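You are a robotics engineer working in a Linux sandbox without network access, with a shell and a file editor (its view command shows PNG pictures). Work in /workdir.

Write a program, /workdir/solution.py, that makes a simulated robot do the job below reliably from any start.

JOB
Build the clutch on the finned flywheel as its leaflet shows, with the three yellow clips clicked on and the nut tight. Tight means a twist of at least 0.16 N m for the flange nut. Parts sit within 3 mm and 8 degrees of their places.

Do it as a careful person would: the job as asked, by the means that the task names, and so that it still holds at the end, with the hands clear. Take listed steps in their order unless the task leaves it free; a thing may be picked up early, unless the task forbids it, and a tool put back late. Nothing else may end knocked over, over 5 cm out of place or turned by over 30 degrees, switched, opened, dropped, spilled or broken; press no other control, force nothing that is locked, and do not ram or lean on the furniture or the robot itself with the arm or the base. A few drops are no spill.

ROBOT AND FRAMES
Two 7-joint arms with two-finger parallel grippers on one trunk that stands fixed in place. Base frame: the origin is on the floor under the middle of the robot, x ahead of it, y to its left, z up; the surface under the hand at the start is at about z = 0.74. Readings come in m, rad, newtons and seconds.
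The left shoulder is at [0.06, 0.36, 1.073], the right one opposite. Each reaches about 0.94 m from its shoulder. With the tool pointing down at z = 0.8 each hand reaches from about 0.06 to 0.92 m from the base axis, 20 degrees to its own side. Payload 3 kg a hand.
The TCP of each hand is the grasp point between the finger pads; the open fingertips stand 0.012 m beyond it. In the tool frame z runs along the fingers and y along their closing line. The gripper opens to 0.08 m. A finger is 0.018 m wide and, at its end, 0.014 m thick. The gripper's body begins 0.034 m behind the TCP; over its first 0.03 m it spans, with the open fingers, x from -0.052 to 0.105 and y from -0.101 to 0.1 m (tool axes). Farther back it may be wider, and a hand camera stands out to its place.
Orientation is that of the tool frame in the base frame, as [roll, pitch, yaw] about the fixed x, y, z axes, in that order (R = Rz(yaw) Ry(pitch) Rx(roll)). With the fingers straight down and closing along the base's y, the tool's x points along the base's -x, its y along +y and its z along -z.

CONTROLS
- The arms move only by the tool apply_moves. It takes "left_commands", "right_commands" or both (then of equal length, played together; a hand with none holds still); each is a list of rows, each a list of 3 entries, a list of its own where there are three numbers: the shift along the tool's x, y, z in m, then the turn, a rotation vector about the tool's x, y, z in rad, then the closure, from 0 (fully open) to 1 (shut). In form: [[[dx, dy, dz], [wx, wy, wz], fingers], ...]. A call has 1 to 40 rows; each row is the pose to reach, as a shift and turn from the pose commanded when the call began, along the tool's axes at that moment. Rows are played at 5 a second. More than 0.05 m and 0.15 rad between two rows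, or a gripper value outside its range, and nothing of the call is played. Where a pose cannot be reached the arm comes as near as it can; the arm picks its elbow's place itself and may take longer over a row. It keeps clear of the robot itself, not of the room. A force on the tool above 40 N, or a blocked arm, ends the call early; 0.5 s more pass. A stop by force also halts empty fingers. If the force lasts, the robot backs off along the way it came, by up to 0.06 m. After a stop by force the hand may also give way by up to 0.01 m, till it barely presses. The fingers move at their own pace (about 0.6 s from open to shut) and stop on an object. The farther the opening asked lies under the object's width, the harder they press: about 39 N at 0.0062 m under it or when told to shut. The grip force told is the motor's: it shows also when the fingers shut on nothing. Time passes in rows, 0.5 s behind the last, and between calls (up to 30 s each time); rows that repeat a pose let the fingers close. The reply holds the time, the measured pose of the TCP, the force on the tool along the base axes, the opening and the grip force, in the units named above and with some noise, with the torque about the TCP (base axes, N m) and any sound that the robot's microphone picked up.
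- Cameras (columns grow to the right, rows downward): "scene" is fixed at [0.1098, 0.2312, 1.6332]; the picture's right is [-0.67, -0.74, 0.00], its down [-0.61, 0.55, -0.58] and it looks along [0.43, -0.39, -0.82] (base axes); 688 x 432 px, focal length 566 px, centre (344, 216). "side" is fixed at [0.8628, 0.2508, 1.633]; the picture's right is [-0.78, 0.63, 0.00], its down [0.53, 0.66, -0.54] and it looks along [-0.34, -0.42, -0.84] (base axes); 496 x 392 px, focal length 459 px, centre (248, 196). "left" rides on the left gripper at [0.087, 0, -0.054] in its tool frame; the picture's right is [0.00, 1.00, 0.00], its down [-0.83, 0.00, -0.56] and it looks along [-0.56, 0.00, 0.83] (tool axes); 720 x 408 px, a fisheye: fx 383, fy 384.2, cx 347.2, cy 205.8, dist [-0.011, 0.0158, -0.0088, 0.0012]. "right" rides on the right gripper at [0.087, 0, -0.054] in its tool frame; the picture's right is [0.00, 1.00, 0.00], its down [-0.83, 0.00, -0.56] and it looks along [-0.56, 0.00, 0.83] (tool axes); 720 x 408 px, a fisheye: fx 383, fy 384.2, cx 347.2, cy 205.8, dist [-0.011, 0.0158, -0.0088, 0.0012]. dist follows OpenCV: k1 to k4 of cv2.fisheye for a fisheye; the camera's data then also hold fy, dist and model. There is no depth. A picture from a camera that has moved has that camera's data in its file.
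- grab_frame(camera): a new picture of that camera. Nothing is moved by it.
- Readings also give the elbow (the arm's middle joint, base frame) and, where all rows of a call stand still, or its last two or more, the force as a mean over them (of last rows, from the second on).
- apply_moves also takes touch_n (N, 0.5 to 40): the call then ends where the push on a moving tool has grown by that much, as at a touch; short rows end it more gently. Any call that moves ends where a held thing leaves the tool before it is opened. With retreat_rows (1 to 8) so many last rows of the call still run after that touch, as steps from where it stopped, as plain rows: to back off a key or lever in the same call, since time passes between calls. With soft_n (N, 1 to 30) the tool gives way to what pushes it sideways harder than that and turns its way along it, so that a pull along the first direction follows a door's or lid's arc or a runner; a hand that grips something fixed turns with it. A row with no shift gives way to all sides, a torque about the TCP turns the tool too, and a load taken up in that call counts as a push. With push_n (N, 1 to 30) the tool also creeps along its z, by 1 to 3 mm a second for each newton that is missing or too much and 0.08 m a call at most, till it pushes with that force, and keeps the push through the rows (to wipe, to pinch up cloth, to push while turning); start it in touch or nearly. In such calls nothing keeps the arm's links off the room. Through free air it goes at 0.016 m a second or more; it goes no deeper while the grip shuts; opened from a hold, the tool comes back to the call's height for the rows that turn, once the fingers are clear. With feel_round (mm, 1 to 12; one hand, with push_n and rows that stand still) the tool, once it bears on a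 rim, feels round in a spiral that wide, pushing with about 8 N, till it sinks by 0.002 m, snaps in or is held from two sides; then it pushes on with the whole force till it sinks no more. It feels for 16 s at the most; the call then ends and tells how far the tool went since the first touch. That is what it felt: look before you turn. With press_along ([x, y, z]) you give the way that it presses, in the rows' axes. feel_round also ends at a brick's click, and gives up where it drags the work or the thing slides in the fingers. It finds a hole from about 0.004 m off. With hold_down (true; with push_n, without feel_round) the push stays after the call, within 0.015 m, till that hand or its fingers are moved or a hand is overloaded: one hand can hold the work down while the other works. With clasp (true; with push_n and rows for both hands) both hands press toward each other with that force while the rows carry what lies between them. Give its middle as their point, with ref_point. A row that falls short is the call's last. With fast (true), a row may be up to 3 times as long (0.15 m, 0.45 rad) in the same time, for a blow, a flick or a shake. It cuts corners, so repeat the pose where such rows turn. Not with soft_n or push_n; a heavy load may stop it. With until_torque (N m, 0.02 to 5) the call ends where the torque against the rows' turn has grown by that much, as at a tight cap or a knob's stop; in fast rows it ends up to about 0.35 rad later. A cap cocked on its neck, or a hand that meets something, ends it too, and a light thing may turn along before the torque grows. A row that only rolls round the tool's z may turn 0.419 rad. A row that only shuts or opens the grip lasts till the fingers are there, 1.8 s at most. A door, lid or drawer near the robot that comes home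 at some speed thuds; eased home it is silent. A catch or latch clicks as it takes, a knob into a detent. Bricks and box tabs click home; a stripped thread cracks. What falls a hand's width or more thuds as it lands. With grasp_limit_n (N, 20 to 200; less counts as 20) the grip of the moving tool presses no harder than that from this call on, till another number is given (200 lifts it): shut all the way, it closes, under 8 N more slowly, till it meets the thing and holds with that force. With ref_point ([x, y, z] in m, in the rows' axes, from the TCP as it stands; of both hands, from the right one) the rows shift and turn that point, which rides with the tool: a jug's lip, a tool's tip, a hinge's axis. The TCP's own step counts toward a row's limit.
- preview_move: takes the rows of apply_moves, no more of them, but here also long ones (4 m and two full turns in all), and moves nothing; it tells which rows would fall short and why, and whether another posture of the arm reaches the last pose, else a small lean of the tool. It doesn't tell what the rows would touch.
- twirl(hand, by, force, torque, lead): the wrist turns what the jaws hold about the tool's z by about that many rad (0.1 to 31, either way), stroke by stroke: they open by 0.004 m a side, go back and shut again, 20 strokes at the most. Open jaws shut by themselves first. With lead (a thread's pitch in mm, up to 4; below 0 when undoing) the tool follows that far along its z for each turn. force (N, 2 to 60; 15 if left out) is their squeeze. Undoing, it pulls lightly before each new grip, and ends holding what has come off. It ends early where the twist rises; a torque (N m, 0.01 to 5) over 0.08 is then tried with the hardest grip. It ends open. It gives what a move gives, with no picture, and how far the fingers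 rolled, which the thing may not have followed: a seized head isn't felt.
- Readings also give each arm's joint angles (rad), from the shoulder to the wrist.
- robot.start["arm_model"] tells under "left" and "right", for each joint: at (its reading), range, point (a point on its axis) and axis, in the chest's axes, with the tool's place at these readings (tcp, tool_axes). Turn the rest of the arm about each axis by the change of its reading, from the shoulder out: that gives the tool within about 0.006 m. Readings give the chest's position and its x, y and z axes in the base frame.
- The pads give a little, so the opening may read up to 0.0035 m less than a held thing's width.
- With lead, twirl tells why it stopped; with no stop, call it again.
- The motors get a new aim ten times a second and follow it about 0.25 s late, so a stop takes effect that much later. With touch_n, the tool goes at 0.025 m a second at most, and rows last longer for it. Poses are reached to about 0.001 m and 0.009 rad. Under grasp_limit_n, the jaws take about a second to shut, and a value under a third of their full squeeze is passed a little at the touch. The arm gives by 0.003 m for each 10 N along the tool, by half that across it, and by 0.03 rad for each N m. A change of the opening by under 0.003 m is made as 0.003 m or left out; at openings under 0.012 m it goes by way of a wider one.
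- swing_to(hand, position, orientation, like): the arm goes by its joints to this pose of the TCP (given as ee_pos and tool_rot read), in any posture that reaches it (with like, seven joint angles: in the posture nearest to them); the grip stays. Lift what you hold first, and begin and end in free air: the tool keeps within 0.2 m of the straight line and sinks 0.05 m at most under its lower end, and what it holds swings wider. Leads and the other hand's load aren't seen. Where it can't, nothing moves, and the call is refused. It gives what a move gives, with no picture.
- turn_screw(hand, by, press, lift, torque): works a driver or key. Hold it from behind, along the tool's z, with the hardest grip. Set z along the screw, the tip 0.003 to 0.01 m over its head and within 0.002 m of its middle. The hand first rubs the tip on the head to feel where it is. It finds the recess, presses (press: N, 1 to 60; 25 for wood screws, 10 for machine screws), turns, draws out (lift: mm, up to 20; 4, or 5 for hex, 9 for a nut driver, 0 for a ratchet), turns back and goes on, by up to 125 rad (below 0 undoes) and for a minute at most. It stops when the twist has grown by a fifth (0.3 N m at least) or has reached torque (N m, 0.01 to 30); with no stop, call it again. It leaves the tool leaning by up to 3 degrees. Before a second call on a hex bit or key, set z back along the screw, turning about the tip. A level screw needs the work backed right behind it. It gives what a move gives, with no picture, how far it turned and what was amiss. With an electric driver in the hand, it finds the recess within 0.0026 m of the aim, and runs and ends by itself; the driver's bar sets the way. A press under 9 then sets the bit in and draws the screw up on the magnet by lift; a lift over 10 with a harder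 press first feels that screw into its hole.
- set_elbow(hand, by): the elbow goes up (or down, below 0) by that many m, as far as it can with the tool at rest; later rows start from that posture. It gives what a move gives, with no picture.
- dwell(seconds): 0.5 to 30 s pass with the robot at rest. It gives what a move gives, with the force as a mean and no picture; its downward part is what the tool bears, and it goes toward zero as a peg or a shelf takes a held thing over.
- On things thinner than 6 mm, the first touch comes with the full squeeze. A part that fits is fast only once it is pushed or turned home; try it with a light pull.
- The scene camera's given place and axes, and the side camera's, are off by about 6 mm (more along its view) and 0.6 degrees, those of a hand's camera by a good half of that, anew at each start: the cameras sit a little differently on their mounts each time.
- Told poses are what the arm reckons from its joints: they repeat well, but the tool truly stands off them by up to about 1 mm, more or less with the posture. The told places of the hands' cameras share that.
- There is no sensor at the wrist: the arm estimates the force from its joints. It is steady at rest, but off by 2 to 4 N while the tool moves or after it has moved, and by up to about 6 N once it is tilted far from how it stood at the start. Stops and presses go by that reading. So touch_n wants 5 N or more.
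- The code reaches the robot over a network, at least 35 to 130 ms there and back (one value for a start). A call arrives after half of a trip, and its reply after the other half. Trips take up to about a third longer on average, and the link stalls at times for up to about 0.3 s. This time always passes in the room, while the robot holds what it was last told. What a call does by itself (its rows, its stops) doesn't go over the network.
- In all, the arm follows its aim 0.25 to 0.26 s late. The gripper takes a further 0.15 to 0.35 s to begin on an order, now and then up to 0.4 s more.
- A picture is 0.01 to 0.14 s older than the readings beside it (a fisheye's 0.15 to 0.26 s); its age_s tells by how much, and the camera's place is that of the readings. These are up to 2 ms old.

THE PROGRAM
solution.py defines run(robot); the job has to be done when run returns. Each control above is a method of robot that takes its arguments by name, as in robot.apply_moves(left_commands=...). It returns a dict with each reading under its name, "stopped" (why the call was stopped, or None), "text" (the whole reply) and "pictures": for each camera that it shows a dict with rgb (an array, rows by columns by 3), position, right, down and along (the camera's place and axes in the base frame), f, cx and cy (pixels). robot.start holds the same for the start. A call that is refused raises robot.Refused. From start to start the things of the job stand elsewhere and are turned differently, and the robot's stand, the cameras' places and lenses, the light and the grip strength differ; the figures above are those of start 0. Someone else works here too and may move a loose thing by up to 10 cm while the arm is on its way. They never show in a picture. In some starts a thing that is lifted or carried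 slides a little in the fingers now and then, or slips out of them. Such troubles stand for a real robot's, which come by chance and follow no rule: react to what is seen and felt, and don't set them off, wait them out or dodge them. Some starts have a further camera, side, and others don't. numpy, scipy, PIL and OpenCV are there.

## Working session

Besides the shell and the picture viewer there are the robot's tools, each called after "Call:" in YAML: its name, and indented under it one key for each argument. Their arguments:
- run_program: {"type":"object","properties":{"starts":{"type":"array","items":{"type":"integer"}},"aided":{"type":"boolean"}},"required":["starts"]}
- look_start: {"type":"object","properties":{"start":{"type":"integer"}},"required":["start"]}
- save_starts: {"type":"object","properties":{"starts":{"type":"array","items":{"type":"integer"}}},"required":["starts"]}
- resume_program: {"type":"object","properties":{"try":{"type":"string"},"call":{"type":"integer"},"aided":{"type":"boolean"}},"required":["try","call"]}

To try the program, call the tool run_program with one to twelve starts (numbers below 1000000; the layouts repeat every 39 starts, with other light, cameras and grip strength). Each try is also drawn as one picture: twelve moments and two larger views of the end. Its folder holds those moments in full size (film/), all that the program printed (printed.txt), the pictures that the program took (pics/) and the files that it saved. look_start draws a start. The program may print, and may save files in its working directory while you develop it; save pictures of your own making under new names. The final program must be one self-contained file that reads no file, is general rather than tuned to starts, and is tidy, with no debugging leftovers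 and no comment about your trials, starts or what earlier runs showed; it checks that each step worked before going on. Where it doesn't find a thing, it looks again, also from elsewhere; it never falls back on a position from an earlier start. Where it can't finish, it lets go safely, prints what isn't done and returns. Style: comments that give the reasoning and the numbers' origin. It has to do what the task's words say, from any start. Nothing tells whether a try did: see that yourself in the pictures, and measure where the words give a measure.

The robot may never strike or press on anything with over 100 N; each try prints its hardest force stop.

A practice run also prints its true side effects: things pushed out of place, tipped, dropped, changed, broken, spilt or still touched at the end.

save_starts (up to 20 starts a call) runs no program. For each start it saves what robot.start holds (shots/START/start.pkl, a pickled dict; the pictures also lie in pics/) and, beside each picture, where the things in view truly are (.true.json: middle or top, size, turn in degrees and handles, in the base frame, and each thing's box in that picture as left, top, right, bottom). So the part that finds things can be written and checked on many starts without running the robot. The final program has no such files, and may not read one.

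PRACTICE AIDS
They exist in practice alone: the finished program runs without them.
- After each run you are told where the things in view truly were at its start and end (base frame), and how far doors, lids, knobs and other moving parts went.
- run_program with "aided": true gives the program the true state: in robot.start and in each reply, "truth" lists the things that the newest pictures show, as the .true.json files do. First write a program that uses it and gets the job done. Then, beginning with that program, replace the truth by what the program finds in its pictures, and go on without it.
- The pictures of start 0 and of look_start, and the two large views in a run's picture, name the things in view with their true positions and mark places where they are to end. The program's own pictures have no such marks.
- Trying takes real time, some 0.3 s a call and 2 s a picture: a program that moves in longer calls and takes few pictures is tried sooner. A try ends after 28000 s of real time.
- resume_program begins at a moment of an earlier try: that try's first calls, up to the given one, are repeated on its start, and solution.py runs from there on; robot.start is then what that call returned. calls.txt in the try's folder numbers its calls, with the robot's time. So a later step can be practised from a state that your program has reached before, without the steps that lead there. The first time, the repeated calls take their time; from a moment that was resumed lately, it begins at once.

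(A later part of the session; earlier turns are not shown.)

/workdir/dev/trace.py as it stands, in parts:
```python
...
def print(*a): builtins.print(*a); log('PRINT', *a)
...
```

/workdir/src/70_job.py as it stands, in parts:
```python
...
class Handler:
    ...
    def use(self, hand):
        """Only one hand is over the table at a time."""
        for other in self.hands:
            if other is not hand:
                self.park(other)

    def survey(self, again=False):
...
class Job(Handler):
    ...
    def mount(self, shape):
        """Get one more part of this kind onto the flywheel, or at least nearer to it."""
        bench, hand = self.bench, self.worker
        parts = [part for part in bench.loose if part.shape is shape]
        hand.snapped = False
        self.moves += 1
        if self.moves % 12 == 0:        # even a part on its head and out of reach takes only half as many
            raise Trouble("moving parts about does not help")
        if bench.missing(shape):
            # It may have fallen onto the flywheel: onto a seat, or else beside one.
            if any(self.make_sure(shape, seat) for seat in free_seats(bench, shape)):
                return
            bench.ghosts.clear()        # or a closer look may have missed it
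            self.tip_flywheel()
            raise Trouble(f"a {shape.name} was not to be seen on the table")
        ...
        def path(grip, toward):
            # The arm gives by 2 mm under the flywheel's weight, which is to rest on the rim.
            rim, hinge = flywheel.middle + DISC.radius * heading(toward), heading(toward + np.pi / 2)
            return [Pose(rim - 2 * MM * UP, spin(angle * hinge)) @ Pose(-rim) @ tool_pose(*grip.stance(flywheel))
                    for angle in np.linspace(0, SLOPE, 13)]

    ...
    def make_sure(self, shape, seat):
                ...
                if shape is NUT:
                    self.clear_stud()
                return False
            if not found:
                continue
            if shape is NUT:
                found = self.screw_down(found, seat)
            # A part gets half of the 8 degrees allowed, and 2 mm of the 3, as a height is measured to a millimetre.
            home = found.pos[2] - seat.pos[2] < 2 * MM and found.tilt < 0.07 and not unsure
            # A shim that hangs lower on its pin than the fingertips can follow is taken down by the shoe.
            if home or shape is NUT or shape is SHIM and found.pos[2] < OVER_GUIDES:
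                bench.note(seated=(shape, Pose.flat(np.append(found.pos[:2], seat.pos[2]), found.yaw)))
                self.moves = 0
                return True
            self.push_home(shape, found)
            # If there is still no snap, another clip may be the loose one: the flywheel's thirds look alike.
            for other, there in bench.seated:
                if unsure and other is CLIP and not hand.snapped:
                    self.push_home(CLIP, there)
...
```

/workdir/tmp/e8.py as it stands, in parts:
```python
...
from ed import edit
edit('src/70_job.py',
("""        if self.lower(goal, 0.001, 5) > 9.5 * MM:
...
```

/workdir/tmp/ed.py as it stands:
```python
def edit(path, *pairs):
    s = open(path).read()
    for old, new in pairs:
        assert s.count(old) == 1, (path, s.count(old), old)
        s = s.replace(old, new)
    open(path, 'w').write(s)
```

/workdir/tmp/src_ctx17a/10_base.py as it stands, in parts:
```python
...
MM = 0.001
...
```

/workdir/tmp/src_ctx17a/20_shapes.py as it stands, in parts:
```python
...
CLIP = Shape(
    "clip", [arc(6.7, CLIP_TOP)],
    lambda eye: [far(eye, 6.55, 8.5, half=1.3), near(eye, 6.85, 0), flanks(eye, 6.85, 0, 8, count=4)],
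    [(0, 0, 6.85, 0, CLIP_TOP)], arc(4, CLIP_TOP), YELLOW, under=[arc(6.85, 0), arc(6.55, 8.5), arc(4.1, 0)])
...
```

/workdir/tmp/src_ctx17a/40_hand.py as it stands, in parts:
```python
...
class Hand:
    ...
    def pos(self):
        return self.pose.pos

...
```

```bash
cd /workdir && cat >> tmp/a1.py <<'EOF'
print()
for sh in ('clip','nut','drum'):
    r=[c for c in rows if c['shape']==sh and c['low']]
    A=np.array([(c['fw'],c['z'],c['low'][0]) for c in r]); ok=abs(A[:,2]-np.median(A[:,2]))<2
    co=np.linalg.lstsq(np.c_[A[ok,:2],np.ones(ok.sum())],A[ok,2],rcond=None)[0]
    print(sh,co.round(2),'res',(A[ok,2]-np.c_[A[ok,:2],np.ones(ok.sum())]@co).std().round(2),np.percentile(A[:,2],[0,5,25,50,75,95,99,100]))
    print(sorted([(c['low'][0],c['fw'],c['z'],c['run']) for c in r])[-10:])
EOF
python3 tmp/a1.py | tail -7; grep -v "route ->\|swing\|look ->\| \. [lr] \|refit\|measure_f\|load clip" runs/072_start216/log.txt | awk '($1>=900 && $1<=1150)' | cut -c1-170 | head -70
```

```text
clip [ 0.19 -0.16  1.54] res 0.84 [0.6   0.8   1.1   1.4   3.3   3.9   4.703 5.4  ]
[(3.9, 0.2, 0.1, '071_start202'), (4.0, 0.1, 0.0, '072_start213'), (4.2, -0.7, -0.0, '058_start162'), (4.2, 0.2, 0.0, '058_start169'), (4.4, -0.4, -0.0, '058_start161'), (4.4, -0.3, -0.2, '066_start185'), (4.4, 0.2, 0.2, '061_start175'), (4.7, -1.3, -1.5, '072_start217'), (4.8, -0.6, 0.0, '058_start162'), (5.4, 0.2, 0.1, '072_start216')]
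nut [-0.41  0.3   7.85] res 0.55 [ 6.8    7.175  7.5    7.6    7.9    9.825 10.08  10.3  ]
[(9.2, -0.6, -1.1, '067_start186'), (9.4, 0.3, 0.0, '056_start158'), (9.5, 0.2, 0.1, '071_start204'), (9.5, 1.4, 0.8, '068_start197'), (9.6, 0.5, -0.3, '058_start160'), (9.8, 0.1, -0.2, '061_start174'), (9.8, 0.6, 0.0, '058_start165'), (9.9, 0.6, 0.1, '056_start153'), (9.9, 0.6, 0.2, '072_start212'), (10.3, 1.1, 0.5, '068_start199')]
drum [ 9.38 -5.39  9.3 ] res 0.57 [ 0.1    0.375  0.8   10.4   14.5   16.7   18.105 19.7  ]
[(14.9, 0.6, 0.7, '072_start214'), (15.1, 0.2, 0.2, '072_start210'), (15.6, 0.4, 0.3, '064_start179'), (15.7, -1.0, -0.9, '067_start186'), (16.2, 0.1, 0.2, '061_start170'), (16.6, 0.1, 0.2, '063_start179'), (16.7, -0.7, -0.9, '066_start184'), (16.7, 0.1, -0.0, '072_start215'), (16.8, 0.1, 0.2, '072_start216'), (19.7, -1.4, 0.9, '073_start217')]
 902  1189    map_out -> None
 902  1189   survey -> fw [ 719.5 -161.2    0.1] y14.0 t0.00; drum [ 752. -305.]; bush [756. -26.]; nut [ 895. -377.]; clip [728. -94.]; clip [ 667. -410.]; clip [ 532. -
 902  1189   look_at_shims -> [646.3  39.7  -0. ] y89.6 t0.00
 902  1189   find_fallen spots [[633.0, -8.0], [633.0, 36.0], [632.0, 84.0], [822.0, 84.0], [864.0, -303.0], [820.0, 105.0], [883.0, -313.0], [818.0, -538.0], [800.0, 320
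 906  1202   locate_by_drum -> None
 906  1202   locate -> True flywheel [ 720.7 -160.5    0. ] y14.7 t0.00 m0.63 
 906  1202  prepare -> right fw [ 720.7 -160.5    0. ] y14.7 t0.00 m0.63 mount [-5.4 -0.2  6.5]
 906  1202  mount ======== clip
 906  1202   examine clip [728.4 -94.    0.1] y0.0 t0.00 right yaw -1.31 lean 0.00 feel 0
 909  1207    locate -> True clip [728.4 -94.4   8.8] y0.0 t3.14 m0.93 
 909  1207   fetch clip
 909  1207    take clip [728.4 -94.4   8.8] y0.0 t3.14 right yaw -1.31 lean 0.15 feel 0
 922  1222    put_down clip
 924  1230     carry -> True
 927  1234  mount ======== clip
 927  1234   examine clip [ 530.  -130.     0.1] y0.0 t0.00 right yaw 1.31 lean 0.00 feel 0
 932  1240    locate -> True clip [ 527.5 -139.6    8.8] y0.0 t3.14 m0.93 
 932  1240   fetch clip
 932  1240    take clip [ 527.5 -139.6    8.8] y0.0 t3.14 right yaw 0.52 lean 0.40 feel 0
 947  1258    put_down clip
 948  1262     carry -> True
 951  1268  mount ======== clip
 951  1268   examine clip [ 530.  -130.     0.1] y0.0 t0.00 right yaw 1.31 lean 0.00 feel 0
 956  1274    locate -> True clip [ 524.5 -126.2    0.1] y0.0 t0.00 m0.77 
 956  1274   take clip [ 524.5 -126.2    0.1] y0.0 t0.00 right yaw 1.31 lean 0.00 feel 0
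 968  1288   carry -> True
 971  1290   line_up 
 985  1300   line_up -> goal [ 713.6 -185.8   49.2] off [0.2 0.1 8.6]
 986  1302   lower -> 5.4
 986  1302   line_up 
 989  1303   line_up -> goal [ 713.5 -185.7   49.2] off [-0.3  0.2  8.8]
 990  1306   lower -> 5.5
 990  1306  PRINT Setback 7: the clip would not go on.
 990  1306  put_down clip
 992  1310   carry -> True
 995  1314  prepare 
 995  1314   survey {}
1035  1356    map_out -> None
1035  1356   survey -> fw [ 720.2 -161.4    0.1] y14.0 t0.00; drum [ 752. -305.]; bush [756. -27.]; nut [ 895. -377.]; clip [ 533. -363.]; clip [ 667. -409.]; clip [ 607.
1035  1356   look_at_shims -> [646.3  39.7  -0. ] y89.6 t0.00
1035  1356   find_fallen spots [[633.0, 38.0], [632.0, 85.0], [822.0, 82.0], [864.0, -303.0], [820.0, 105.0], [818.0, -538.0], [798.0, 326.0], [891.0, -538.0], [875.0, 35
1039  1370   locate_by_drum -> None
1039  1370   locate -> True flywheel [ 720.8 -160.3    0.1] y14.8 t0.00 m0.60 
1039  1370  prepare -> right fw [ 720.8 -160.3    0.1] y14.8 t0.00 m0.60 mount [-5.4 -0.2  6.5]
1039  1370  mount ======== clip
1039  1370   examine clip [ 607.4 -130.1    0.1] y-0.0 t0.00 right yaw -0.52 lean 0.00 feel 0
1042  1374    locate -> False clip [ 607.4 -130.1    0.1] y-0.0 t0.00 m0.50 
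1042  1374    study ['clip'] [ 607.4 -130.1]
1052  1385       any_way clip [ 606.4 -129.7] [ 610.7 -130.5    6.2] y79.8 t1.57 merit 0.82 m0.82
1052  1385    study -> clip [ 610.7 -130.5    6.2] y79.8 t1.57 ax [-0.98  0.18 -0.  ] 
1052  1385   fetch clip
1052  1385    take clip [ 602.2 -129.     6.2] y79.8 t1.57 right yaw -0.18 lean -0.45 feel 0
1063  1402    put_down clip
1064  1406     carry -> True
1067  1410  mount ======== clip
1067  1410   examine clip [ 530.  -130.     0.1] y0.0 t0.00 right yaw 1.31 lean 0.00 feel 0
1072  1417    locate -> True clip [ 528.1 -132.4    8.8] y0.0 t3.14 m0.90 
1072  1417   fetch clip
1072  1417    take clip [ 528.1 -132.4    8.8] y0.0 t3.14 right yaw 0.52 lean 0.40 feel 0
1085  1433    put_down clip
1086  1437     carry -> True
1089  1442  mount ======== clip
1089  1442   examine clip [ 530.  -130.     0.1] y0.0 t0.00 right yaw 1.31 lean 0.00 feel 0
1094  1448    locate -> False clip [ 530.  -130.     0.1] y0.0 t0.00 m0.57 
1094  1448    study ['clip'] [ 530. -130.]
1104  1462       any_way clip [ 526.6 -128.8] [ 525.3 -132.6    7. ] y-19.7 t1.59 merit 0.89 m0.89
1104  1462    study -> clip [ 525.3 -132.6    7. ] y-19.7 t1.59 ax [ 0.31  0.95 -0.02] 
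1104  1462   fetch clip
1104  1462    take clip [ 527.9 -124.3    6.9] y-19.7 t1.55 right yaw 1.26 lean 0.30 feel 0
1117  1478    put_down clip
```

```bash
cd /workdir && cat > tmp/e1.py <<'EOF'
import sys; sys.path.insert(0,'tmp'); from ed import edit
edit('src/70_job.py',
('''            home = found.pos[2] - seat.pos[2] < 2 * MM and found.tilt < 0.07 and not unsure
''','''            home = found.pos[2] - seat.pos[2] < 2 * MM and found.tilt < 0.07 and not unsure
            home |= shape is CLIP and hand.snapped
'''),
('''        hand.snapped = False
        self.moves += 1
''','''        for other in self.hands:
            other.snapped = False
        self.moves += 1
'''))
EOF
python3 tmp/e1.py; grep -h "heard" runs/0[5-7]*/log.txt | grep -o "heard: [a-z, ]*" | sort | uniq -c; grep -h "heard: .*snap" runs/0[5-7]*/log.txt | grep -o "{.*}" | sort | uniq -c;  grep "heard: .*snap" runs/0[5-7]*/log.txt | grep -v "touch_n" | cut -c1-200; echo "PATIENCE = 9" > tmp/pat.py; dev/build.sh dev/trace.py tmp/pat.py
```

```text
    232 heard: snap
      1 heard: thud
    225 {'touch_n': 28}
      3 {'touch_n': 30}
      4 {'touch_n': 32}
```

Call:
run_program:
  starts: [218,219,220,221,222,223,224,225,226,227,228,229]

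```text
start 218: the program ran to its end; ended at 827 s after 637 calls; force stops 1, the hardest at 40 N; side effects: none; picture: runs/074_start218/film.png
truly, at the start (base frame, m): finned flywheel middle [0.551, -0.202, 0.776], turned -174.0 degrees; copper shim middle [0.645, 0.036, 0.756], turned -90.0 degrees; clutch shoe middle [0.845, 0.094, 0.746], turned -155.0 degrees; copper shim middle [0.645, -0.01, 0.756], turned -90.0 degrees; clutch shoe middle [0.532, -0.013, 0.746], turned 28.0 degrees; copper shim middle [0.645, -0.056, 0.756], turned -90.0 degrees; clutch shoe middle [0.537, -0.087, 0.746], turned -62.0 degrees; bronze bush middle [0.714, -0.422, 0.756], turned 167.0 degrees; clutch drum middle [0.687, -0.239, 0.76], turned 150.0 degrees; pivot clip middle [0.726, -0.357, 0.744], turned -153.0 degrees; pivot clip middle [0.708, -0.093, 0.744], turned 100.0 degrees; pivot clip middle [0.708, -0.136, 0.744], turned 106.0 degrees; flange nut middle [0.646, -0.117, 0.747], turned -32.0 degrees; valve cap middle [0.645, 0.231, 0.751], turned -90.0 degrees; valve cap middle [0.645, 0.303, 0.751], turned -90.0 degrees; inlet strainer middle [0.73, 0.27, 0.766], turned -90.0 degrees
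truly, at the end (base frame, m): finned flywheel middle [0.561, -0.203, 0.776], turned 168.0 degrees; copper shim middle [0.585, -0.196, 0.761], turned 18.0 degrees; clutch shoe middle [0.538, -0.202, 0.768], turned 140.0 degrees; copper shim middle [0.555, -0.228, 0.761], turned -102.0 degrees; clutch shoe middle [0.573, -0.185, 0.768], turned 19.0 degrees; copper shim middle [0.542, -0.186, 0.761], turned -132.0 degrees; clutch shoe middle [0.571, -0.224, 0.768], turned -102.0 degrees; bronze bush middle [0.561, -0.203, 0.786], turned 151.0 degrees; clutch drum middle [0.561, -0.203, 0.782], turned 109.0 degrees; pivot clip middle [0.585, -0.195, 0.778], turned -107.0 degrees; pivot clip middle [0.542, -0.186, 0.778], turned 70.0 degrees; pivot clip middle [0.555, -0.228, 0.778], turned 96.0 degrees; flange nut middle [0.561, -0.203, 0.809], turned 122.0 degrees; valve cap middle [0.645, 0.375, 0.751], turned -90.0 degrees; valve cap middle [0.645, 0.303, 0.751], turned -90.0 degrees; valve cap middle [0.645, 0.231, 0.751], turned -90.0 degrees
Setback 1: the clip is not where it was.
The clutch is built.

start 219: the program ran to its end; ended at 1097 s after 825 calls; force stops 0; side effects: none; picture: runs/074_start219/film.png
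truly, at the start (base frame, m): finned flywheel middle [0.705, -0.188, 0.776], turned 10.0 degrees; copper shim middle [0.695, 0.086, 0.756], turned -90.0 degrees; clutch shoe middle [0.627, -0.007, 0.746], turned 31.0 degrees; copper shim middle [0.695, 0.04, 0.756], turned -90.0 degrees; clutch shoe middle [0.503, -0.017, 0.746], turned 169.0 degrees; copper shim middle [0.695, -0.006, 0.756], turned -90.0 degrees; clutch shoe middle [0.754, -0.084, 0.746], turned 39.0 degrees; bronze bush middle [0.873, -0.119, 0.756], turned -38.0 degrees; clutch drum middle [0.724, -0.447, 0.76], turned -70.0 degrees; pivot clip middle [0.711, -0.285, 0.744], turned 128.0 degrees; pivot clip middle [0.598, -0.384, 0.744], turned -130.0 degrees; pivot clip middle [0.857, -0.225, 0.744], turned 28.0 degrees; flange nut middle [0.544, -0.178, 0.747], turned 94.0 degrees; valve cap middle [0.695, 0.281, 0.751], turned -90.0 degrees; valve cap middle [0.695, 0.353, 0.751], turned -90.0 degrees; inlet strainer middle [0.78, 0.32, 0.766], turned -90.0 degrees
truly, at the end (base frame, m): finned flywheel middle [0.716, -0.193, 0.776], turned -9.0 degrees; copper shim middle [0.72, -0.168, 0.761], turned 170.0 degrees; clutch shoe middle [0.705, -0.173, 0.768], turned 80.0 degrees; copper shim middle [0.736, -0.209, 0.761], turned -129.0 degrees; clutch shoe middle [0.704, -0.212, 0.768], turned -159.0 degrees; copper shim middle [0.692, -0.202, 0.761], turned -70.0 degrees; clutch shoe middle [0.739, -0.193, 0.768], turned -38.0 degrees; bronze bush middle [0.716, -0.193, 0.786], turned -110.0 degrees; clutch drum middle [0.717, -0.193, 0.782], turned -9.0 degrees; pivot clip middle [0.692, -0.202, 0.778], turned 59.0 degrees; pivot clip middle [0.72, -0.168, 0.778], turned -169.0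 degrees; pivot clip middle [0.736, -0.209, 0.778], turned 113.0 degrees; flange nut middle [0.716, -0.193, 0.809], turned 116.0 degrees; valve cap middle [0.695, 0.353, 0.751], turned -90.0 degrees; valve cap middle [0.695, 0.425, 0.751], turned -90.0 degrees; valve cap middle [0.695, 0.281, 0.751], turned -90.0 degrees
Setback 1: the clip is not where it was.
Setback 2: the jaws do not meet the nut's flats.
The clutch is built.

start 220: the program ran to its end; ended at 913 s after 730 calls; force stops 1, the hardest at 40 N; side effects: none; picture: runs/074_start220/film.png
truly, at the start (base frame, m): finned flywheel middle [0.574, -0.289, 0.776], turned 106.0 degrees; copper shim middle [0.645, 0.036, 0.756], turned -90.0 degrees; clutch shoe middle [0.73, 0.037, 0.746], turned -87.0 degrees; copper shim middle [0.645, -0.01, 0.756], turned -90.0 degrees; clutch shoe middle [0.69, -0.154, 0.746], turned -134.0 degrees; copper shim middle [0.645, -0.056, 0.756], turned -90.0 degrees; clutch shoe middle [0.486, -0.105, 0.746], turned 18.0 degrees; bronze bush middle [0.763, -0.276, 0.756], turned -167.0 degrees; clutch drum middle [0.775, -0.424, 0.76], turned 54.0 degrees; pivot clip middle [0.824, -0.294, 0.744], turned -128.0 degrees; pivot clip middle [0.756, -0.104, 0.744], turned 141.0 degrees; pivot clip middle [0.775, -0.158, 0.744], turned -29.0 degrees; flange nut middle [0.654, -0.478, 0.747], turned 116.0 degrees; valve cap middle [0.645, 0.231, 0.751], turned -90.0 degrees; inlet strainer middle [0.73, 0.27, 0.766], turned -90.0 degrees; valve cap middle [0.645, 0.303, 0.751], turned -90.0 degrees
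truly, at the end (base frame, m): finned flywheel middle [0.58, -0.291, 0.776], turned 90.0 degrees; clutch shoe middle [0.601, -0.3, 0.768], turned -61.0 degrees; copper shim middle [0.592, -0.314, 0.761], turned -82.0 degrees; clutch shoe middle [0.562, -0.305, 0.768], turned 179.0 degrees; copper shim middle [0.555, -0.291, 0.761], turned -91.0 degrees; clutch shoe middle [0.577, -0.269, 0.768], turned 61.0 degrees; bronze bush middle [0.58, -0.292, 0.786], turned -175.0 degrees; clutch drum middle [0.58, -0.292, 0.782], turned 30.0 degrees; pivot clip middle [0.554, -0.291, 0.778], turned -128.0 degrees; pivot clip middle [0.593, -0.269, 0.778], turned 113.0 degrees; pivot clip middle [0.592, -0.313, 0.778], turned -44.0 degrees; flange nut middle [0.58, -0.291, 0.809], turned 112.0 degrees; valve cap middle [0.645, 0.375, 0.751], turned -90.0 degrees; valve cap middle [0.645, 0.303, 0.751], turned -90.0 degrees; valve cap middle [0.645, 0.231, 0.751], turned -90.0 degrees
Setback 1: the shim has left the fingers.
Setback 2: the shoe has left the fingers.
Putting it back, as the shoe has slid in the fingers.
The clutch is built.

start 221: the program ran to its end; ended at 828 s after 632 calls; force stops 0; side effects: none; picture: runs/074_start221/film.png
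truly, at the start (base frame, m): finned flywheel middle [0.739, -0.159, 0.776], turned 7.0 degrees; copper shim middle [0.595, 0.086, 0.756], turned -90.0 degrees; clutch shoe middle [0.613, 0.137, 0.746], turned -88.0 degrees; copper shim middle [0.595, 0.04, 0.756], turned -90.0 degrees; clutch shoe middle [0.71, 0.186, 0.746], turned 117.0 degrees; copper shim middle [0.595, -0.006, 0.756], turned -90.0 degrees; clutch shoe middle [0.481, -0.131, 0.746], turned 133.0 degrees; bronze bush middle [0.658, 0.021, 0.756], turned -163.0 degrees; clutch drum middle [0.701, -0.312, 0.76], turned 92.0 degrees; pivot clip middle [0.629, -0.175, 0.744], turned 42.0 degrees; pivot clip middle [0.627, -0.354, 0.744], turned 79.0 degrees; pivot clip middle [0.641, -0.041, 0.744], turned -21.0 degrees; flange nut middle [0.682, -0.402, 0.747], turned -135.0 degrees; valve cap middle [0.595, 0.281, 0.751], turned -90.0 degrees; inlet strainer middle [0.68, 0.32, 0.766], turned -90.0 degrees; air chamber middle [0.76, 0.32, 0.777], turned -90.0 degrees
truly, at the end (base frame, m): finned flywheel middle [0.725, -0.158, 0.776], turned -23.0 degrees; copper shim middle [0.735, -0.135, 0.761], turned 160.0 degrees; clutch shoe middle [0.709, -0.175, 0.768], turned -174.0 degrees; copper shim middle [0.741, -0.179, 0.761], turned -142.0 degrees; clutch shoe middle [0.747, -0.164, 0.768], turned -51.0 degrees; copper shim middle [0.7, -0.162, 0.761], turned -84.0 degrees; clutch shoe middle [0.72, -0.137, 0.768], turned 69.0 degrees; bronze bush middle [0.725, -0.159, 0.786], turned 115.0 degrees; clutch drum middle [0.726, -0.159, 0.782], turned 37.0 degrees; pivot clip middle [0.7, -0.162, 0.778], turned 48.0 degrees; pivot clip middle [0.741, -0.179, 0.778], turned 175.0 degrees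; pivot clip middle [0.735, -0.135, 0.778], turned -59.0 degrees; flange nut middle [0.725, -0.158, 0.809], turned -139.0 degrees; valve cap middle [0.595, 0.353, 0.751], turned -90.0 degrees; valve cap middle [0.595, 0.425, 0.751], turned -90.0 degrees; valve cap middle [0.595, 0.281, 0.751], turned -90.0 degrees
Setback 1: the bush is not where it was.
The clutch is built.

start 222: the program ran to its end; ended at 1108 s after 806 calls; force stops 0; side effects: none; picture: runs/074_start222/film.png
truly, at the start (base frame, m): finned flywheel middle [0.667, -0.178, 0.776], turned 82.0 degrees; copper shim middle [0.695, 0.036, 0.756], turned -90.0 degrees; clutch shoe middle [0.644, -0.346, 0.746], turned 64.0 degrees; copper shim middle [0.695, -0.01, 0.756], turned -90.0 degrees; clutch shoe middle [0.552, -0.059, 0.746], turned -173.0 degrees; copper shim middle [0.695, -0.056, 0.756], turned -90.0 degrees; clutch shoe middle [0.798, 0.057, 0.746], turned -19.0 degrees; bronze bush middle [0.863, -0.142, 0.756], turned 33.0 degrees; clutch drum middle [0.755, -0.422, 0.76], turned 56.0 degrees; pivot clip middle [0.84, -0.189, 0.744], turned -115.0 degrees; pivot clip middle [0.545, -0.246, 0.744], turned -87.0 degrees; pivot clip middle [0.781, -0.203, 0.744], turned -128.0 degrees; flange nut middle [0.629, -0.411, 0.747], turned 179.0 degrees; valve cap middle [0.695, 0.231, 0.751], turned -90.0 degrees; valve cap middle [0.695, 0.303, 0.751], turned -90.0 degrees; inlet strainer middle [0.78, 0.27, 0.766], turned -90.0 degrees
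truly, at the end (base frame, m): finned flywheel middle [0.688, -0.174, 0.776], turned 31.0 degrees; copper shim middle [0.713, -0.174, 0.761], turned -106.0 degrees; clutch shoe middle [0.705, -0.16, 0.768], turned 1.0 degrees; copper shim middle [0.675, -0.197, 0.761], turned -21.0 degrees; clutch shoe middle [0.667, -0.166, 0.768], turned 122.0 degrees; copper shim middle [0.674, -0.152, 0.761], turned -148.0 degrees; clutch shoe middle [0.691, -0.197, 0.768], turned -117.0 degrees; bronze bush middle [0.688, -0.175, 0.786], turned -92.0 degrees; clutch drum middle [0.688, -0.175, 0.782], turned 30.0 degrees; pivot clip middle [0.713, -0.174, 0.778], turned -176.0 degrees; pivot clip middle [0.675, -0.197, 0.778], turned -86.0 degrees; pivot clip middle [0.674, -0.153, 0.778], turned 143.0 degrees; flange nut middle [0.688, -0.174, 0.809], turned 147.0 degrees; valve cap middle [0.695, 0.375, 0.751], turned -90.0 degrees; valve cap middle [0.695, 0.303, 0.751], turned -90.0 degrees
Setback 1: the jaws do not meet the nut's flats.
The clutch is built.

start 223: the program ran to its end; ended at 780 s after 576 calls; force stops 0; side effects: none; picture: runs/074_start223/film.png
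truly, at the start (base frame, m): finned flywheel middle [0.638, -0.116, 0.776], turned 56.0 degrees; copper shim middle [0.645, 0.086, 0.756], turned -90.0 degrees; clutch shoe middle [0.776, -0.131, 0.746], turned -175.0 degrees; copper shim middle [0.645, 0.04, 0.756], turned -90.0 degrees; clutch shoe middle [0.797, 0.043, 0.746], turned 16.0 degrees; copper shim middle [0.645, -0.006, 0.756], turned -90.0 degrees; clutch shoe middle [0.784, -0.24, 0.746], turned -170.0 degrees; bronze bush middle [0.549, -0.379, 0.756], turned -171.0 degrees; clutch drum middle [0.774, -0.361, 0.76], turned -144.0 degrees; pivot clip middle [0.585, -0.331, 0.744], turned -74.0 degrees; pivot clip middle [0.716, -0.008, 0.744], turned -115.0 degrees; pivot clip middle [0.486, -0.306, 0.744], turned -173.0 degrees; flange nut middle [0.823, -0.046, 0.747], turned -3.0 degrees; valve cap middle [0.645, 0.281, 0.751], turned -90.0 degrees; inlet strainer middle [0.73, 0.32, 0.766], turned -90.0 degrees; air chamber middle [0.81, 0.32, 0.777], turned -90.0 degrees
truly, at the end (base frame, m): finned flywheel middle [0.651, -0.114, 0.776], turned 27.0 degrees; copper shim middle [0.637, -0.135, 0.761], turned -33.0 degrees; clutch shoe middle [0.631, -0.104, 0.768], turned 118.0 degrees; copper shim middle [0.676, -0.115, 0.761], turned -93.0 degrees; clutch shoe middle [0.669, -0.101, 0.768], turned -2.0 degrees; copper shim middle [0.639, -0.091, 0.761], turned -152.0 degrees; clutch shoe middle [0.653, -0.137, 0.768], turned -122.0 degrees; bronze bush middle [0.651, -0.114, 0.786], turned 164.0 degrees; clutch drum middle [0.651, -0.114, 0.782], turned -154.0 degrees; pivot clip middle [0.637, -0.136, 0.778], turned -92.0 degrees; pivot clip middle [0.676, -0.115, 0.778], turned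 -150.0 degrees; pivot clip middle [0.639, -0.091, 0.778], turned 154.0 degrees; flange nut middle [0.651, -0.114, 0.809], turned -123.0 degrees; valve cap middle [0.645, 0.353, 0.751], turned -90.0 degrees; valve cap middle [0.645, 0.425, 0.751], turned -90.0 degrees; valve cap middle [0.645, 0.281, 0.751], turned -90.0 degrees
The clutch is built.

start 224: the program ran to its end; ended at 785 s after 585 calls; force stops 1, the hardest at 40 N; side effects: none; picture: runs/074_start224/film.png
truly, at the start (base frame, m): finned flywheel middle [0.651, -0.15, 0.776], turned 165.0 degrees; copper shim middle [0.589, 0.087, 0.756], turned -92.0 degrees; clutch shoe middle [0.76, -0.104, 0.746], turned 161.0 degrees; copper shim middle [0.592, 0.052, 0.751], turned -94.0 degrees; clutch shoe middle [0.732, -0.016, 0.746], turned -91.0 degrees; copper shim middle [0.595, -0.006, 0.756], turned -90.0 degrees; clutch shoe middle [0.465, -0.066, 0.746], turned -16.0 degrees; bronze bush middle [0.407, -0.32, 0.756], turned 40.0 degrees; clutch drum middle [0.757, -0.404, 0.76], turned 158.0 degrees; pivot clip middle [0.583, -0.443, 0.744], turned -106.0 degrees; pivot clip middle [0.525, -0.33, 0.744], turned 143.0 degrees; pivot clip middle [0.688, -0.284, 0.744], turned 52.0 degrees; flange nut middle [0.666, 0.05, 0.747], turned -58.0 degrees; valve cap middle [0.595, 0.281, 0.751], turned -90.0 degrees; inlet strainer middle [0.68, 0.32, 0.766], turned -90.0 degrees; air chamber middle [0.76, 0.32, 0.777], turned -90.0 degrees
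truly, at the end (base frame, m): finned flywheel middle [0.666, -0.152, 0.776], turned 128.0 degrees; copper shim middle [0.69, -0.161, 0.761], turned -113.0 degrees; clutch shoe middle [0.65, -0.137, 0.768], turned 98.0 degrees; copper shim middle [0.646, -0.168, 0.761], turned 150.0 degrees; clutch shoe middle [0.661, -0.174, 0.768], turned -142.0 degrees; copper shim middle [0.663, -0.127, 0.761], turned -173.0 degrees; clutch shoe middle [0.689, -0.146, 0.768], turned -21.0 degrees; bronze bush middle [0.667, -0.153, 0.786], turned 126.0 degrees; clutch drum middle [0.668, -0.153, 0.782], turned 127.0 degrees; pivot clip middle [0.663, -0.127, 0.778], turned 109.0 degrees; pivot clip middle [0.646, -0.168, 0.778], turned 17.0 degrees; flange nut middle [0.666, -0.152, 0.809], turned -77.0 degrees; valve cap middle [0.595, 0.353, 0.751], turned -90.0 degrees; valve cap middle [0.595, 0.425, 0.751], turned -90.0 degrees; valve cap middle [0.595, 0.281, 0.751], turned -90.0 degrees; inlet strainer middle [0.68, 0.32, 0.766], turned -90.0 degrees
The clutch is built.

start 225: the program ran to its end; ended at 810 s after 612 calls; force stops 0; side effects: none; picture: runs/074_start225/film.png
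truly, at the start (base frame, m): finned flywheel middle [0.681, -0.137, 0.776], turned 102.0 degrees; copper shim middle [0.595, 0.086, 0.756], turned -90.0 degrees; clutch shoe middle [0.675, 0.044, 0.746], turned -85.0 degrees; copper shim middle [0.595, 0.04, 0.756], turned -90.0 degrees; clutch shoe middle [0.645, 0.181, 0.746], turned -31.0 degrees; copper shim middle [0.595, -0.006, 0.756], turned -90.0 degrees; clutch shoe middle [0.583, -0.1, 0.746], turned -90.0 degrees; bronze bush middle [0.604, -0.265, 0.756], turned -148.0 degrees; clutch drum middle [0.541, -0.377, 0.76], turned 147.0 degrees; pivot clip middle [0.592, -0.208, 0.744], turned 85.0 degrees; pivot clip middle [0.565, -0.048, 0.744], turned -20.0 degrees; pivot clip middle [0.526, -0.14, 0.744], turned -80.0 degrees; flange nut middle [0.706, -0.276, 0.747], turned -88.0 degrees; valve cap middle [0.595, 0.281, 0.751], turned -90.0 degrees; inlet strainer middle [0.68, 0.32, 0.766], turned -90.0 degrees; air chamber middle [0.76, 0.32, 0.777], turned -90.0 degrees
truly, at the end (base frame, m): finned flywheel middle [0.687, -0.135, 0.776], turned 82.0 degrees; copper shim middle [0.703, -0.116, 0.761], turned 175.0 degrees; clutch shoe middle [0.667, -0.147, 0.768], turned 172.0 degrees; clutch shoe middle [0.687, -0.113, 0.768], turned 52.0 degrees; clutch shoe middle [0.706, -0.147, 0.768], turned -68.0 degrees; bronze bush middle [0.687, -0.135, 0.786], turned -166.0 degrees; clutch drum middle [0.688, -0.135, 0.782], turned 141.0 degrees; pivot clip middle [0.696, -0.159, 0.778], turned 1.0 degrees; pivot clip middle [0.703, -0.115, 0.778], turned -128.0 degrees; flange nut middle [0.687, -0.135, 0.809], turned -58.0 degrees; valve cap middle [0.595, 0.353, 0.751], turned -90.0 degrees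; valve cap middle [0.595, 0.425, 0.751], turned -90.0 degrees; valve cap middle [0.595, 0.281, 0.751], turned -90.0 degrees; inlet strainer middle [0.68, 0.32, 0.766], turned -90.0 degrees; sealing ring middle [0.68, 0.415, 0.757], turned -90.0 degrees
Setback 1: the shoe is not where it was.
The clutch is built.

start 226: the program ran to its end; ended at 787 s after 580 calls; force stops 0; side effects: none; picture: runs/074_start226/film.png
truly, at the start (base frame, m): finned flywheel middle [0.535, -0.126, 0.776], turned 69.0 degrees; copper shim middle [0.595, 0.086, 0.756], turned -90.0 degrees; clutch shoe middle [0.777, -0.258, 0.746], turned 50.0 degrees; copper shim middle [0.595, 0.04, 0.756], turned -90.0 degrees; clutch shoe middle [0.463, 0.035, 0.746], turned 154.0 degrees; copper shim middle [0.595, -0.006, 0.756], turned -90.0 degrees; clutch shoe middle [0.728, 0.037, 0.746], turned 91.0 degrees; bronze bush middle [0.65, -0.076, 0.756], turned -108.0 degrees; clutch drum middle [0.502, -0.367, 0.76], turned 161.0 degrees; pivot clip middle [0.663, -0.396, 0.744], turned -174.0 degrees; pivot clip middle [0.68, -0.346, 0.744], turned -30.0 degrees; pivot clip middle [0.591, -0.318, 0.744], turned 100.0 degrees; flange nut middle [0.646, -0.143, 0.747], turned -6.0 degrees; valve cap middle [0.595, 0.281, 0.751], turned -90.0 degrees
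truly, at the end (base frame, m): finned flywheel middle [0.547, -0.126, 0.776], turned 51.0 degrees; copper shim middle [0.543, -0.152, 0.761], turned -11.0 degrees; clutch shoe middle [0.558, -0.146, 0.768], turned -97.0 degrees; copper shim middle [0.571, -0.117, 0.761], turned -67.0 degrees; clutch shoe middle [0.524, -0.126, 0.768], turned 141.0 degrees; copper shim middle [0.527, -0.111, 0.761], turned -129.0 degrees; clutch shoe middle [0.559, -0.107, 0.768], turned 23.0 degrees; bronze bush middle [0.548, -0.127, 0.786], turned -158.0 degrees; clutch drum middle [0.548, -0.126, 0.782], turned 171.0 degrees; pivot clip middle [0.571, -0.117, 0.778], turned -145.0 degrees; pivot clip middle [0.543, -0.152, 0.778], turned -38.0 degrees; pivot clip middle [0.527, -0.11, 0.778], turned 74.0 degrees; flange nut middle [0.547, -0.126, 0.809], turned 11.0 degrees; valve cap middle [0.595, 0.353, 0.751], turned -90.0 degrees; valve cap middle [0.595, 0.425, 0.751], turned -90.0 degrees; valve cap middle [0.595, 0.281, 0.751], turned -90.0 degrees
The clutch is built.

start 227: the program ran to its end; ended at 858 s after 631 calls; force stops 0; side effects: none; picture: runs/074_start227/film.png
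truly, at the start (base frame, m): finned flywheel middle [0.661, -0.128, 0.776], turned -45.0 degrees; copper shim middle [0.595, 0.086, 0.756], turned -90.0 degrees; clutch shoe middle [0.718, 0.067, 0.746], turned -46.0 degrees; copper shim middle [0.595, 0.04, 0.756], turned -90.0 degrees; clutch shoe middle [0.687, 0.202, 0.746], turned -74.0 degrees; copper shim middle [0.595, -0.006, 0.756], turned -90.0 degrees; clutch shoe middle [0.528, -0.03, 0.746], turned 170.0 degrees; bronze bush middle [0.766, -0.258, 0.756], turned -170.0 degrees; clutch drum middle [0.6, -0.378, 0.76], turned -120.0 degrees; pivot clip middle [0.734, -0.001, 0.744], turned -113.0 degrees; pivot clip middle [0.778, -0.216, 0.744], turned 158.0 degrees; pivot clip middle [0.662, -0.28, 0.744], turned 16.0 degrees; flange nut middle [0.79, -0.395, 0.747], turned 63.0 degrees; valve cap middle [0.595, 0.281, 0.751], turned -90.0 degrees; valve cap middle [0.595, 0.353, 0.751], turned -90.0 degrees; inlet strainer middle [0.68, 0.32, 0.766], turned -90.0 degrees
truly, at the end (base frame, m): finned flywheel middle [0.674, -0.128, 0.776], turned -70.0 degrees; copper shim middle [0.699, -0.119, 0.761], turned -88.0 degrees; clutch shoe middle [0.687, -0.109, 0.768], turned 19.0 degrees; copper shim middle [0.67, -0.153, 0.761], turned -11.0 degrees; clutch shoe middle [0.685, -0.148, 0.768], turned -100.0 degrees; copper shim middle [0.655, -0.111, 0.761], turned -130.0 degrees; clutch shoe middle [0.652, -0.127, 0.768], turned 139.0 degrees; bronze bush middle [0.675, -0.128, 0.786], turned -171.0 degrees; clutch drum middle [0.675, -0.128, 0.782], turned -130.0 degrees; pivot clip middle [0.655, -0.112, 0.778], turned -168.0 degrees; pivot clip middle [0.698, -0.12, 0.778], turned -105.0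 degrees; pivot clip middle [0.67, -0.153, 0.778], turned -9.0 degrees; flange nut middle [0.674, -0.128, 0.809], turned 176.0 degrees; valve cap middle [0.595, 0.353, 0.751], turned -90.0 degrees; valve cap middle [0.595, 0.425, 0.751], turned -90.0 degrees; valve cap middle [0.595, 0.281, 0.751], turned -90.0 degrees
Setback 1: the shoe has left the fingers.
The clutch is built.

start 228: the program ran to its end; ended at 717 s after 588 calls; force stops 0; side effects: none; picture: runs/074_start228/film.png
truly, at the start (base frame, m): finned flywheel middle [0.446, -0.098, 0.776], turned 86.0 degrees; copper shim middle [0.595, 0.086, 0.756], turned -90.0 degrees; clutch shoe middle [0.555, -0.33, 0.746], turned 44.0 degrees; copper shim middle [0.595, 0.04, 0.756], turned -90.0 degrees; clutch shoe middle [0.662, 0.009, 0.746], turned 157.0 degrees; copper shim middle [0.595, -0.006, 0.756], turned -90.0 degrees; clutch shoe middle [0.525, 0.141, 0.746], turned -100.0 degrees; bronze bush middle [0.772, -0.29, 0.756], turned 15.0 degrees; clutch drum middle [0.67, -0.282, 0.76], turned 46.0 degrees; pivot clip middle [0.716, -0.406, 0.744], turned -79.0 degrees; pivot clip middle [0.542, -0.096, 0.744], turned -66.0 degrees; pivot clip middle [0.673, -0.15, 0.744], turned 47.0 degrees; flange nut middle [0.766, -0.007, 0.747], turned 96.0 degrees; valve cap middle [0.595, 0.281, 0.751], turned -90.0 degrees; valve cap middle [0.595, 0.353, 0.751], turned -90.0 degrees; inlet strainer middle [0.68, 0.32, 0.766], turned -90.0 degrees
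truly, at the end (base frame, m): finned flywheel middle [0.453, -0.097, 0.776], turned 61.0 degrees; copper shim middle [0.476, -0.084, 0.761], turned -69.0 degrees; clutch shoe middle [0.462, -0.076, 0.768], turned 31.0 degrees; copper shim middle [0.454, -0.122, 0.761], turned -179.0 degrees; clutch shoe middle [0.431, -0.1, 0.768], turned 151.0 degrees; copper shim middle [0.431, -0.085, 0.761], turned -120.0 degrees; clutch shoe middle [0.467, -0.114, 0.768], turned -88.0 degrees; bronze bush middle [0.453, -0.097, 0.786], turned 9.0 degrees; clutch drum middle [0.454, -0.096, 0.782], turned 1.0 degrees; pivot clip middle [0.454, -0.123, 0.778], turned -157.0 degrees; pivot clip middle [0.431, -0.085, 0.778], turned -26.0 degrees; flange nut middle [0.453, -0.097, 0.809], turned -111.0 degrees; valve cap middle [0.595, 0.353, 0.751], turned -90.0 degrees; valve cap middle [0.595, 0.425, 0.751], turned -90.0 degrees; valve cap middle [0.595, 0.281, 0.751], turned -90.0 degrees; inlet strainer middle [0.68, 0.32, 0.766], turned -90.0 degrees
The clutch is built.

start 229: the program ran to its end; ended at 2105 s after 1449 calls; force stops 0; side effects: none; picture: runs/074_start229/film.png
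truly, at the start (base frame, m): finned flywheel middle [0.491, -0.025, 0.776], turned 21.0 degrees; copper shim middle [0.595, 0.086, 0.756], turned -90.0 degrees; clutch shoe middle [0.702, 0.093, 0.746], turned -161.0 degrees; copper shim middle [0.595, 0.04, 0.756], turned -90.0 degrees; clutch shoe middle [0.817, 0.169, 0.746], turned -62.0 degrees; copper shim middle [0.595, -0.006, 0.756], turned -90.0 degrees; clutch shoe middle [0.443, 0.08, 0.746], turned -99.0 degrees; bronze bush middle [0.714, 0.023, 0.756], turned -155.0 degrees; clutch drum middle [0.537, -0.266, 0.76], turned 145.0 degrees; pivot clip middle [0.643, -0.307, 0.744], turned 124.0 degrees; pivot clip middle [0.658, -0.146, 0.744], turned -16.0 degrees; pivot clip middle [0.777, -0.056, 0.744], turned 50.0 degrees; flange nut middle [0.729, -0.208, 0.747], turned -153.0 degrees; valve cap middle [0.595, 0.281, 0.751], turned -90.0 degrees; inlet strainer middle [0.68, 0.32, 0.766], turned -90.0 degrees; air chamber middle [0.76, 0.32, 0.777], turned -90.0 degrees
truly, at the end (base frame, m): finned flywheel middle [0.49, -0.026, 0.776], turned 20.0 degrees; clutch shoe middle [0.51, -0.015, 0.768], turned -11.0 degrees; clutch shoe middle [0.471, -0.014, 0.768], turned 109.0 degrees; clutch shoe middle [0.489, -0.049, 0.768], turned -131.0 degrees; bronze bush middle [0.49, -0.026, 0.786], turned -148.0 degrees; clutch drum middle [0.494, -0.055, 0.793], turned 143.0 degrees; pivot clip middle [0.515, -0.03, 0.778], turned 132.0 degrees; flange nut middle [0.729, -0.208, 0.747], turned -153.0 degrees; valve cap middle [0.595, 0.353, 0.751], turned -90.0 degrees; valve cap middle [0.595, 0.425, 0.751], turned -90.0 degrees; valve cap middle [0.595, 0.281, 0.751], turned -90.0 degrees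; inlet strainer middle [0.68, 0.32, 0.766], turned -90.0 degrees; sealing ring middle [0.68, 0.415, 0.757], turned -90.0 degrees
Setback 1: the shoe is not where it was.
Setback 2: the jaws closed to 0.0 mm on the shoe.
Setback 3: the jaws closed to 0.0 mm on the shoe.
Setback 4: the drum has left the fingers.
Setback 5: the flywheel is not where it was.
Setback 6: the flywheel is not where it was.
Setback 7: the flywheel is not where it was.
Setback 8: the flywheel is not where it was.
Setback 9: the flywheel is not where it was.
Given up, as the flywheel is not where it was. Not done: 1 x drum, 1 x nut.
```

```bash
cd /workdir && f=runs/074_start229/log.txt; n=$(grep "Setback 4" $f | awk '{print $1}'); grep -v "route ->\|swing" $f | awk -v n=$n '($1>=n-14 && $1<=n+3) || ($1>=n+108 && $1<=n+135)' | cut -c1-170 | head -90
```

```text
 630   786    look -> pic 151 yaw 0.45 lean 0.00
 631   787    . r [ 536.7 -265.7   58.2] o43.7 g0 F [-1.1, 1.0, 1.6] Tz -0.05 e-322  
 632   788    . r [ 537.  -266.6   56.6] o43.7 g0 F [-1.6, 1.2, 1.1] Tz 0.06 e-322  
 633   789    . r [ 535.8 -266.3   57.5] o43.7 g0 F [-0.9, 1.0, 0.1] Tz -0.09 e-324  
 634   790    . r [ 536.9 -265.8   39.4] o43.7 g0 F [-0.4, 0.4, 1.4] Tz 0.13 e-318 {'touch_n': 8} 
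 635   793    . r [ 536.8 -265.8   36.3] o43.7 g0 F [0.3, 1.0, 1.9] Tz 0.03 e-319 {'touch_n': 5} ['stopped in row 8 (right hand): the force on the tool changed by as much
 636   794    . r [ 536.8 -266.    36.5] o33.5 g44 F [-1.6, 0.5, 1.1] Tz 0.05 e-319  
 638   795    look -> pic 152 yaw 0.44 lean 0.00
 638   795      refit drum [ 0.3  0.  -0.1] m0.97
 639   797    . r [ 536.6 -266.2   50.9] o33.5 g44 F [-0.5, 0.1, -3.1] Tz 0.01 e-322  
 640   799    . r [ 509.4 -125.5  113.7] o33.5 g44 F [-0.9, -0.2, -1.2] Tz 0.06 e-286  
 640   799   carry -> True
 642   800   look -> pic 153 yaw 0.35 lean 0.00
 642   800     refit drum [0.  0.1 0. ] m0.90
 642   800   load drum [ 0.4  0.1 36.4] shift [0.  0.1 0. ] tilt 0.01 m0.90 
 643   802   . r [491.2 -35.5 113. ] o0.0 g0 F [0.8, -0.2, -0.8] Tz -0.15 e-257  ['stopped in row 8 (right hand): the held thing left the tool; the commanded pose is now 
 643   802  PRINT Setback 4: the drum has left the fingers.
 644   804  . r [491.3 -35.5 113.1] o8.1 g0 F [0.5, -0.2, -0.7] Tz -0.17 e-257  
 644   804  prepare 
 644   804   survey {}
 646   808    . l [379.8 359.8 310. ] o79.6 g0 F [-1.0, 0.0, -0.2] Tz 0.03 e358  
 751   919    look -> pic 186 yaw 0.00 lean -0.00
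 754   921    look -> pic 187 yaw 0.00 lean 0.00
 754   921    map_out -> None
 754   921   survey -> fw [490.9 -24.3  -0.3] y124.0 t0.00; nut [ 727. -208.]
 754   921   look_at_shims -> [594.8  39.9  -0.4] y90.0 t0.00
 754   921   find_fallen spots [[504.0, -77.0], [815.0, -195.0], [966.0, 102.0], [822.0, -525.0], [1005.0, -417.0], [949.0, -526.0], [1030.0, -464.0], [1012.0, -504.0], [
 754   921    study ['drum'] [490.9 -24.3]
 755   930     . r [370.  -89.8 249.5] o79.8 g0 F [-0.3, -0.8, 0.4] Tz -0.01 e-366  
 758   933     look -> pic 188 yaw -0.52 lean -0.00
 761   937     look -> pic 189 yaw 0.79 lean -0.00
 764   941     look -> pic 190 yaw 2.10 lean -0.00
 764   941       any_way drum [490.9 -24.3] [473.1 -32.8  70.5] y-64.0 t2.12 merit 0.00 m0.17
 764   941       any_way drum [515.9 -24.3] [507.3 -31.   63.7] y-60.6 t1.77 merit 0.00 m0.28
 764   941       any_way drum [503.4  -2.6] [491.6 -14.8  58. ] y-60.2 t1.48 merit 0.00 m0.20
 764   941       any_way drum [478.4  -2.6] [467.4 -15.1  65.7] y-71.8 t1.91 merit 0.00 m0.25
 764   941       any_way drum [465.9 -24.3] [460.1 -35.4  63.4] y-46.0 t1.56 merit 0.00 m0.17
 764   941       any_way drum [478.4 -45.9] [463.1 -53.8  58.9] y-44.2 t1.57 merit 0.00 m0.25
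 764   941       any_way drum [503.4 -45.9] [492.6 -51.4  47.1] y-39.5 t1.50 merit 0.00 m0.28
 764   941    study -> None
 764   941    study ['drum'] [504.3 -77. ]
 765   972     . r [491.  -24.2 109.8] o79.8 g0 F [-1.1, 0.2, -0.9] Tz 0.03 e-251  
 768   978     look -> pic 191 yaw -0.78 lean -0.00
 771   982     look -> pic 192 yaw 0.52 lean -0.00
 774   985     look -> pic 193 yaw 1.83 lean -0.00
 774   985       any_way drum [500.4 -81.8] [488.8 -42.   42.5] y-173.0 t2.37 merit 0.00 m0.48
 774   985       any_way drum [460.5 -72.2] [497.6 -68.1  35.8] y6.6 t1.68 merit 0.00 m0.48
 774   985       any_way drum [504.3 -77. ] [473.3 -67.5  38.8] y-68.3 t1.97 merit 0.00 m0.39
 774   985    study -> None
 774   985    study ['drum'] [ 815. -195.]
 775   999     . r [504.7 -77.4 110. ] o79.8 g0 F [-0.8, -0.8, -0.6] Tz 0.03 e-269  
 778  1004     look -> pic 194 yaw -0.52 lean 0.30
```

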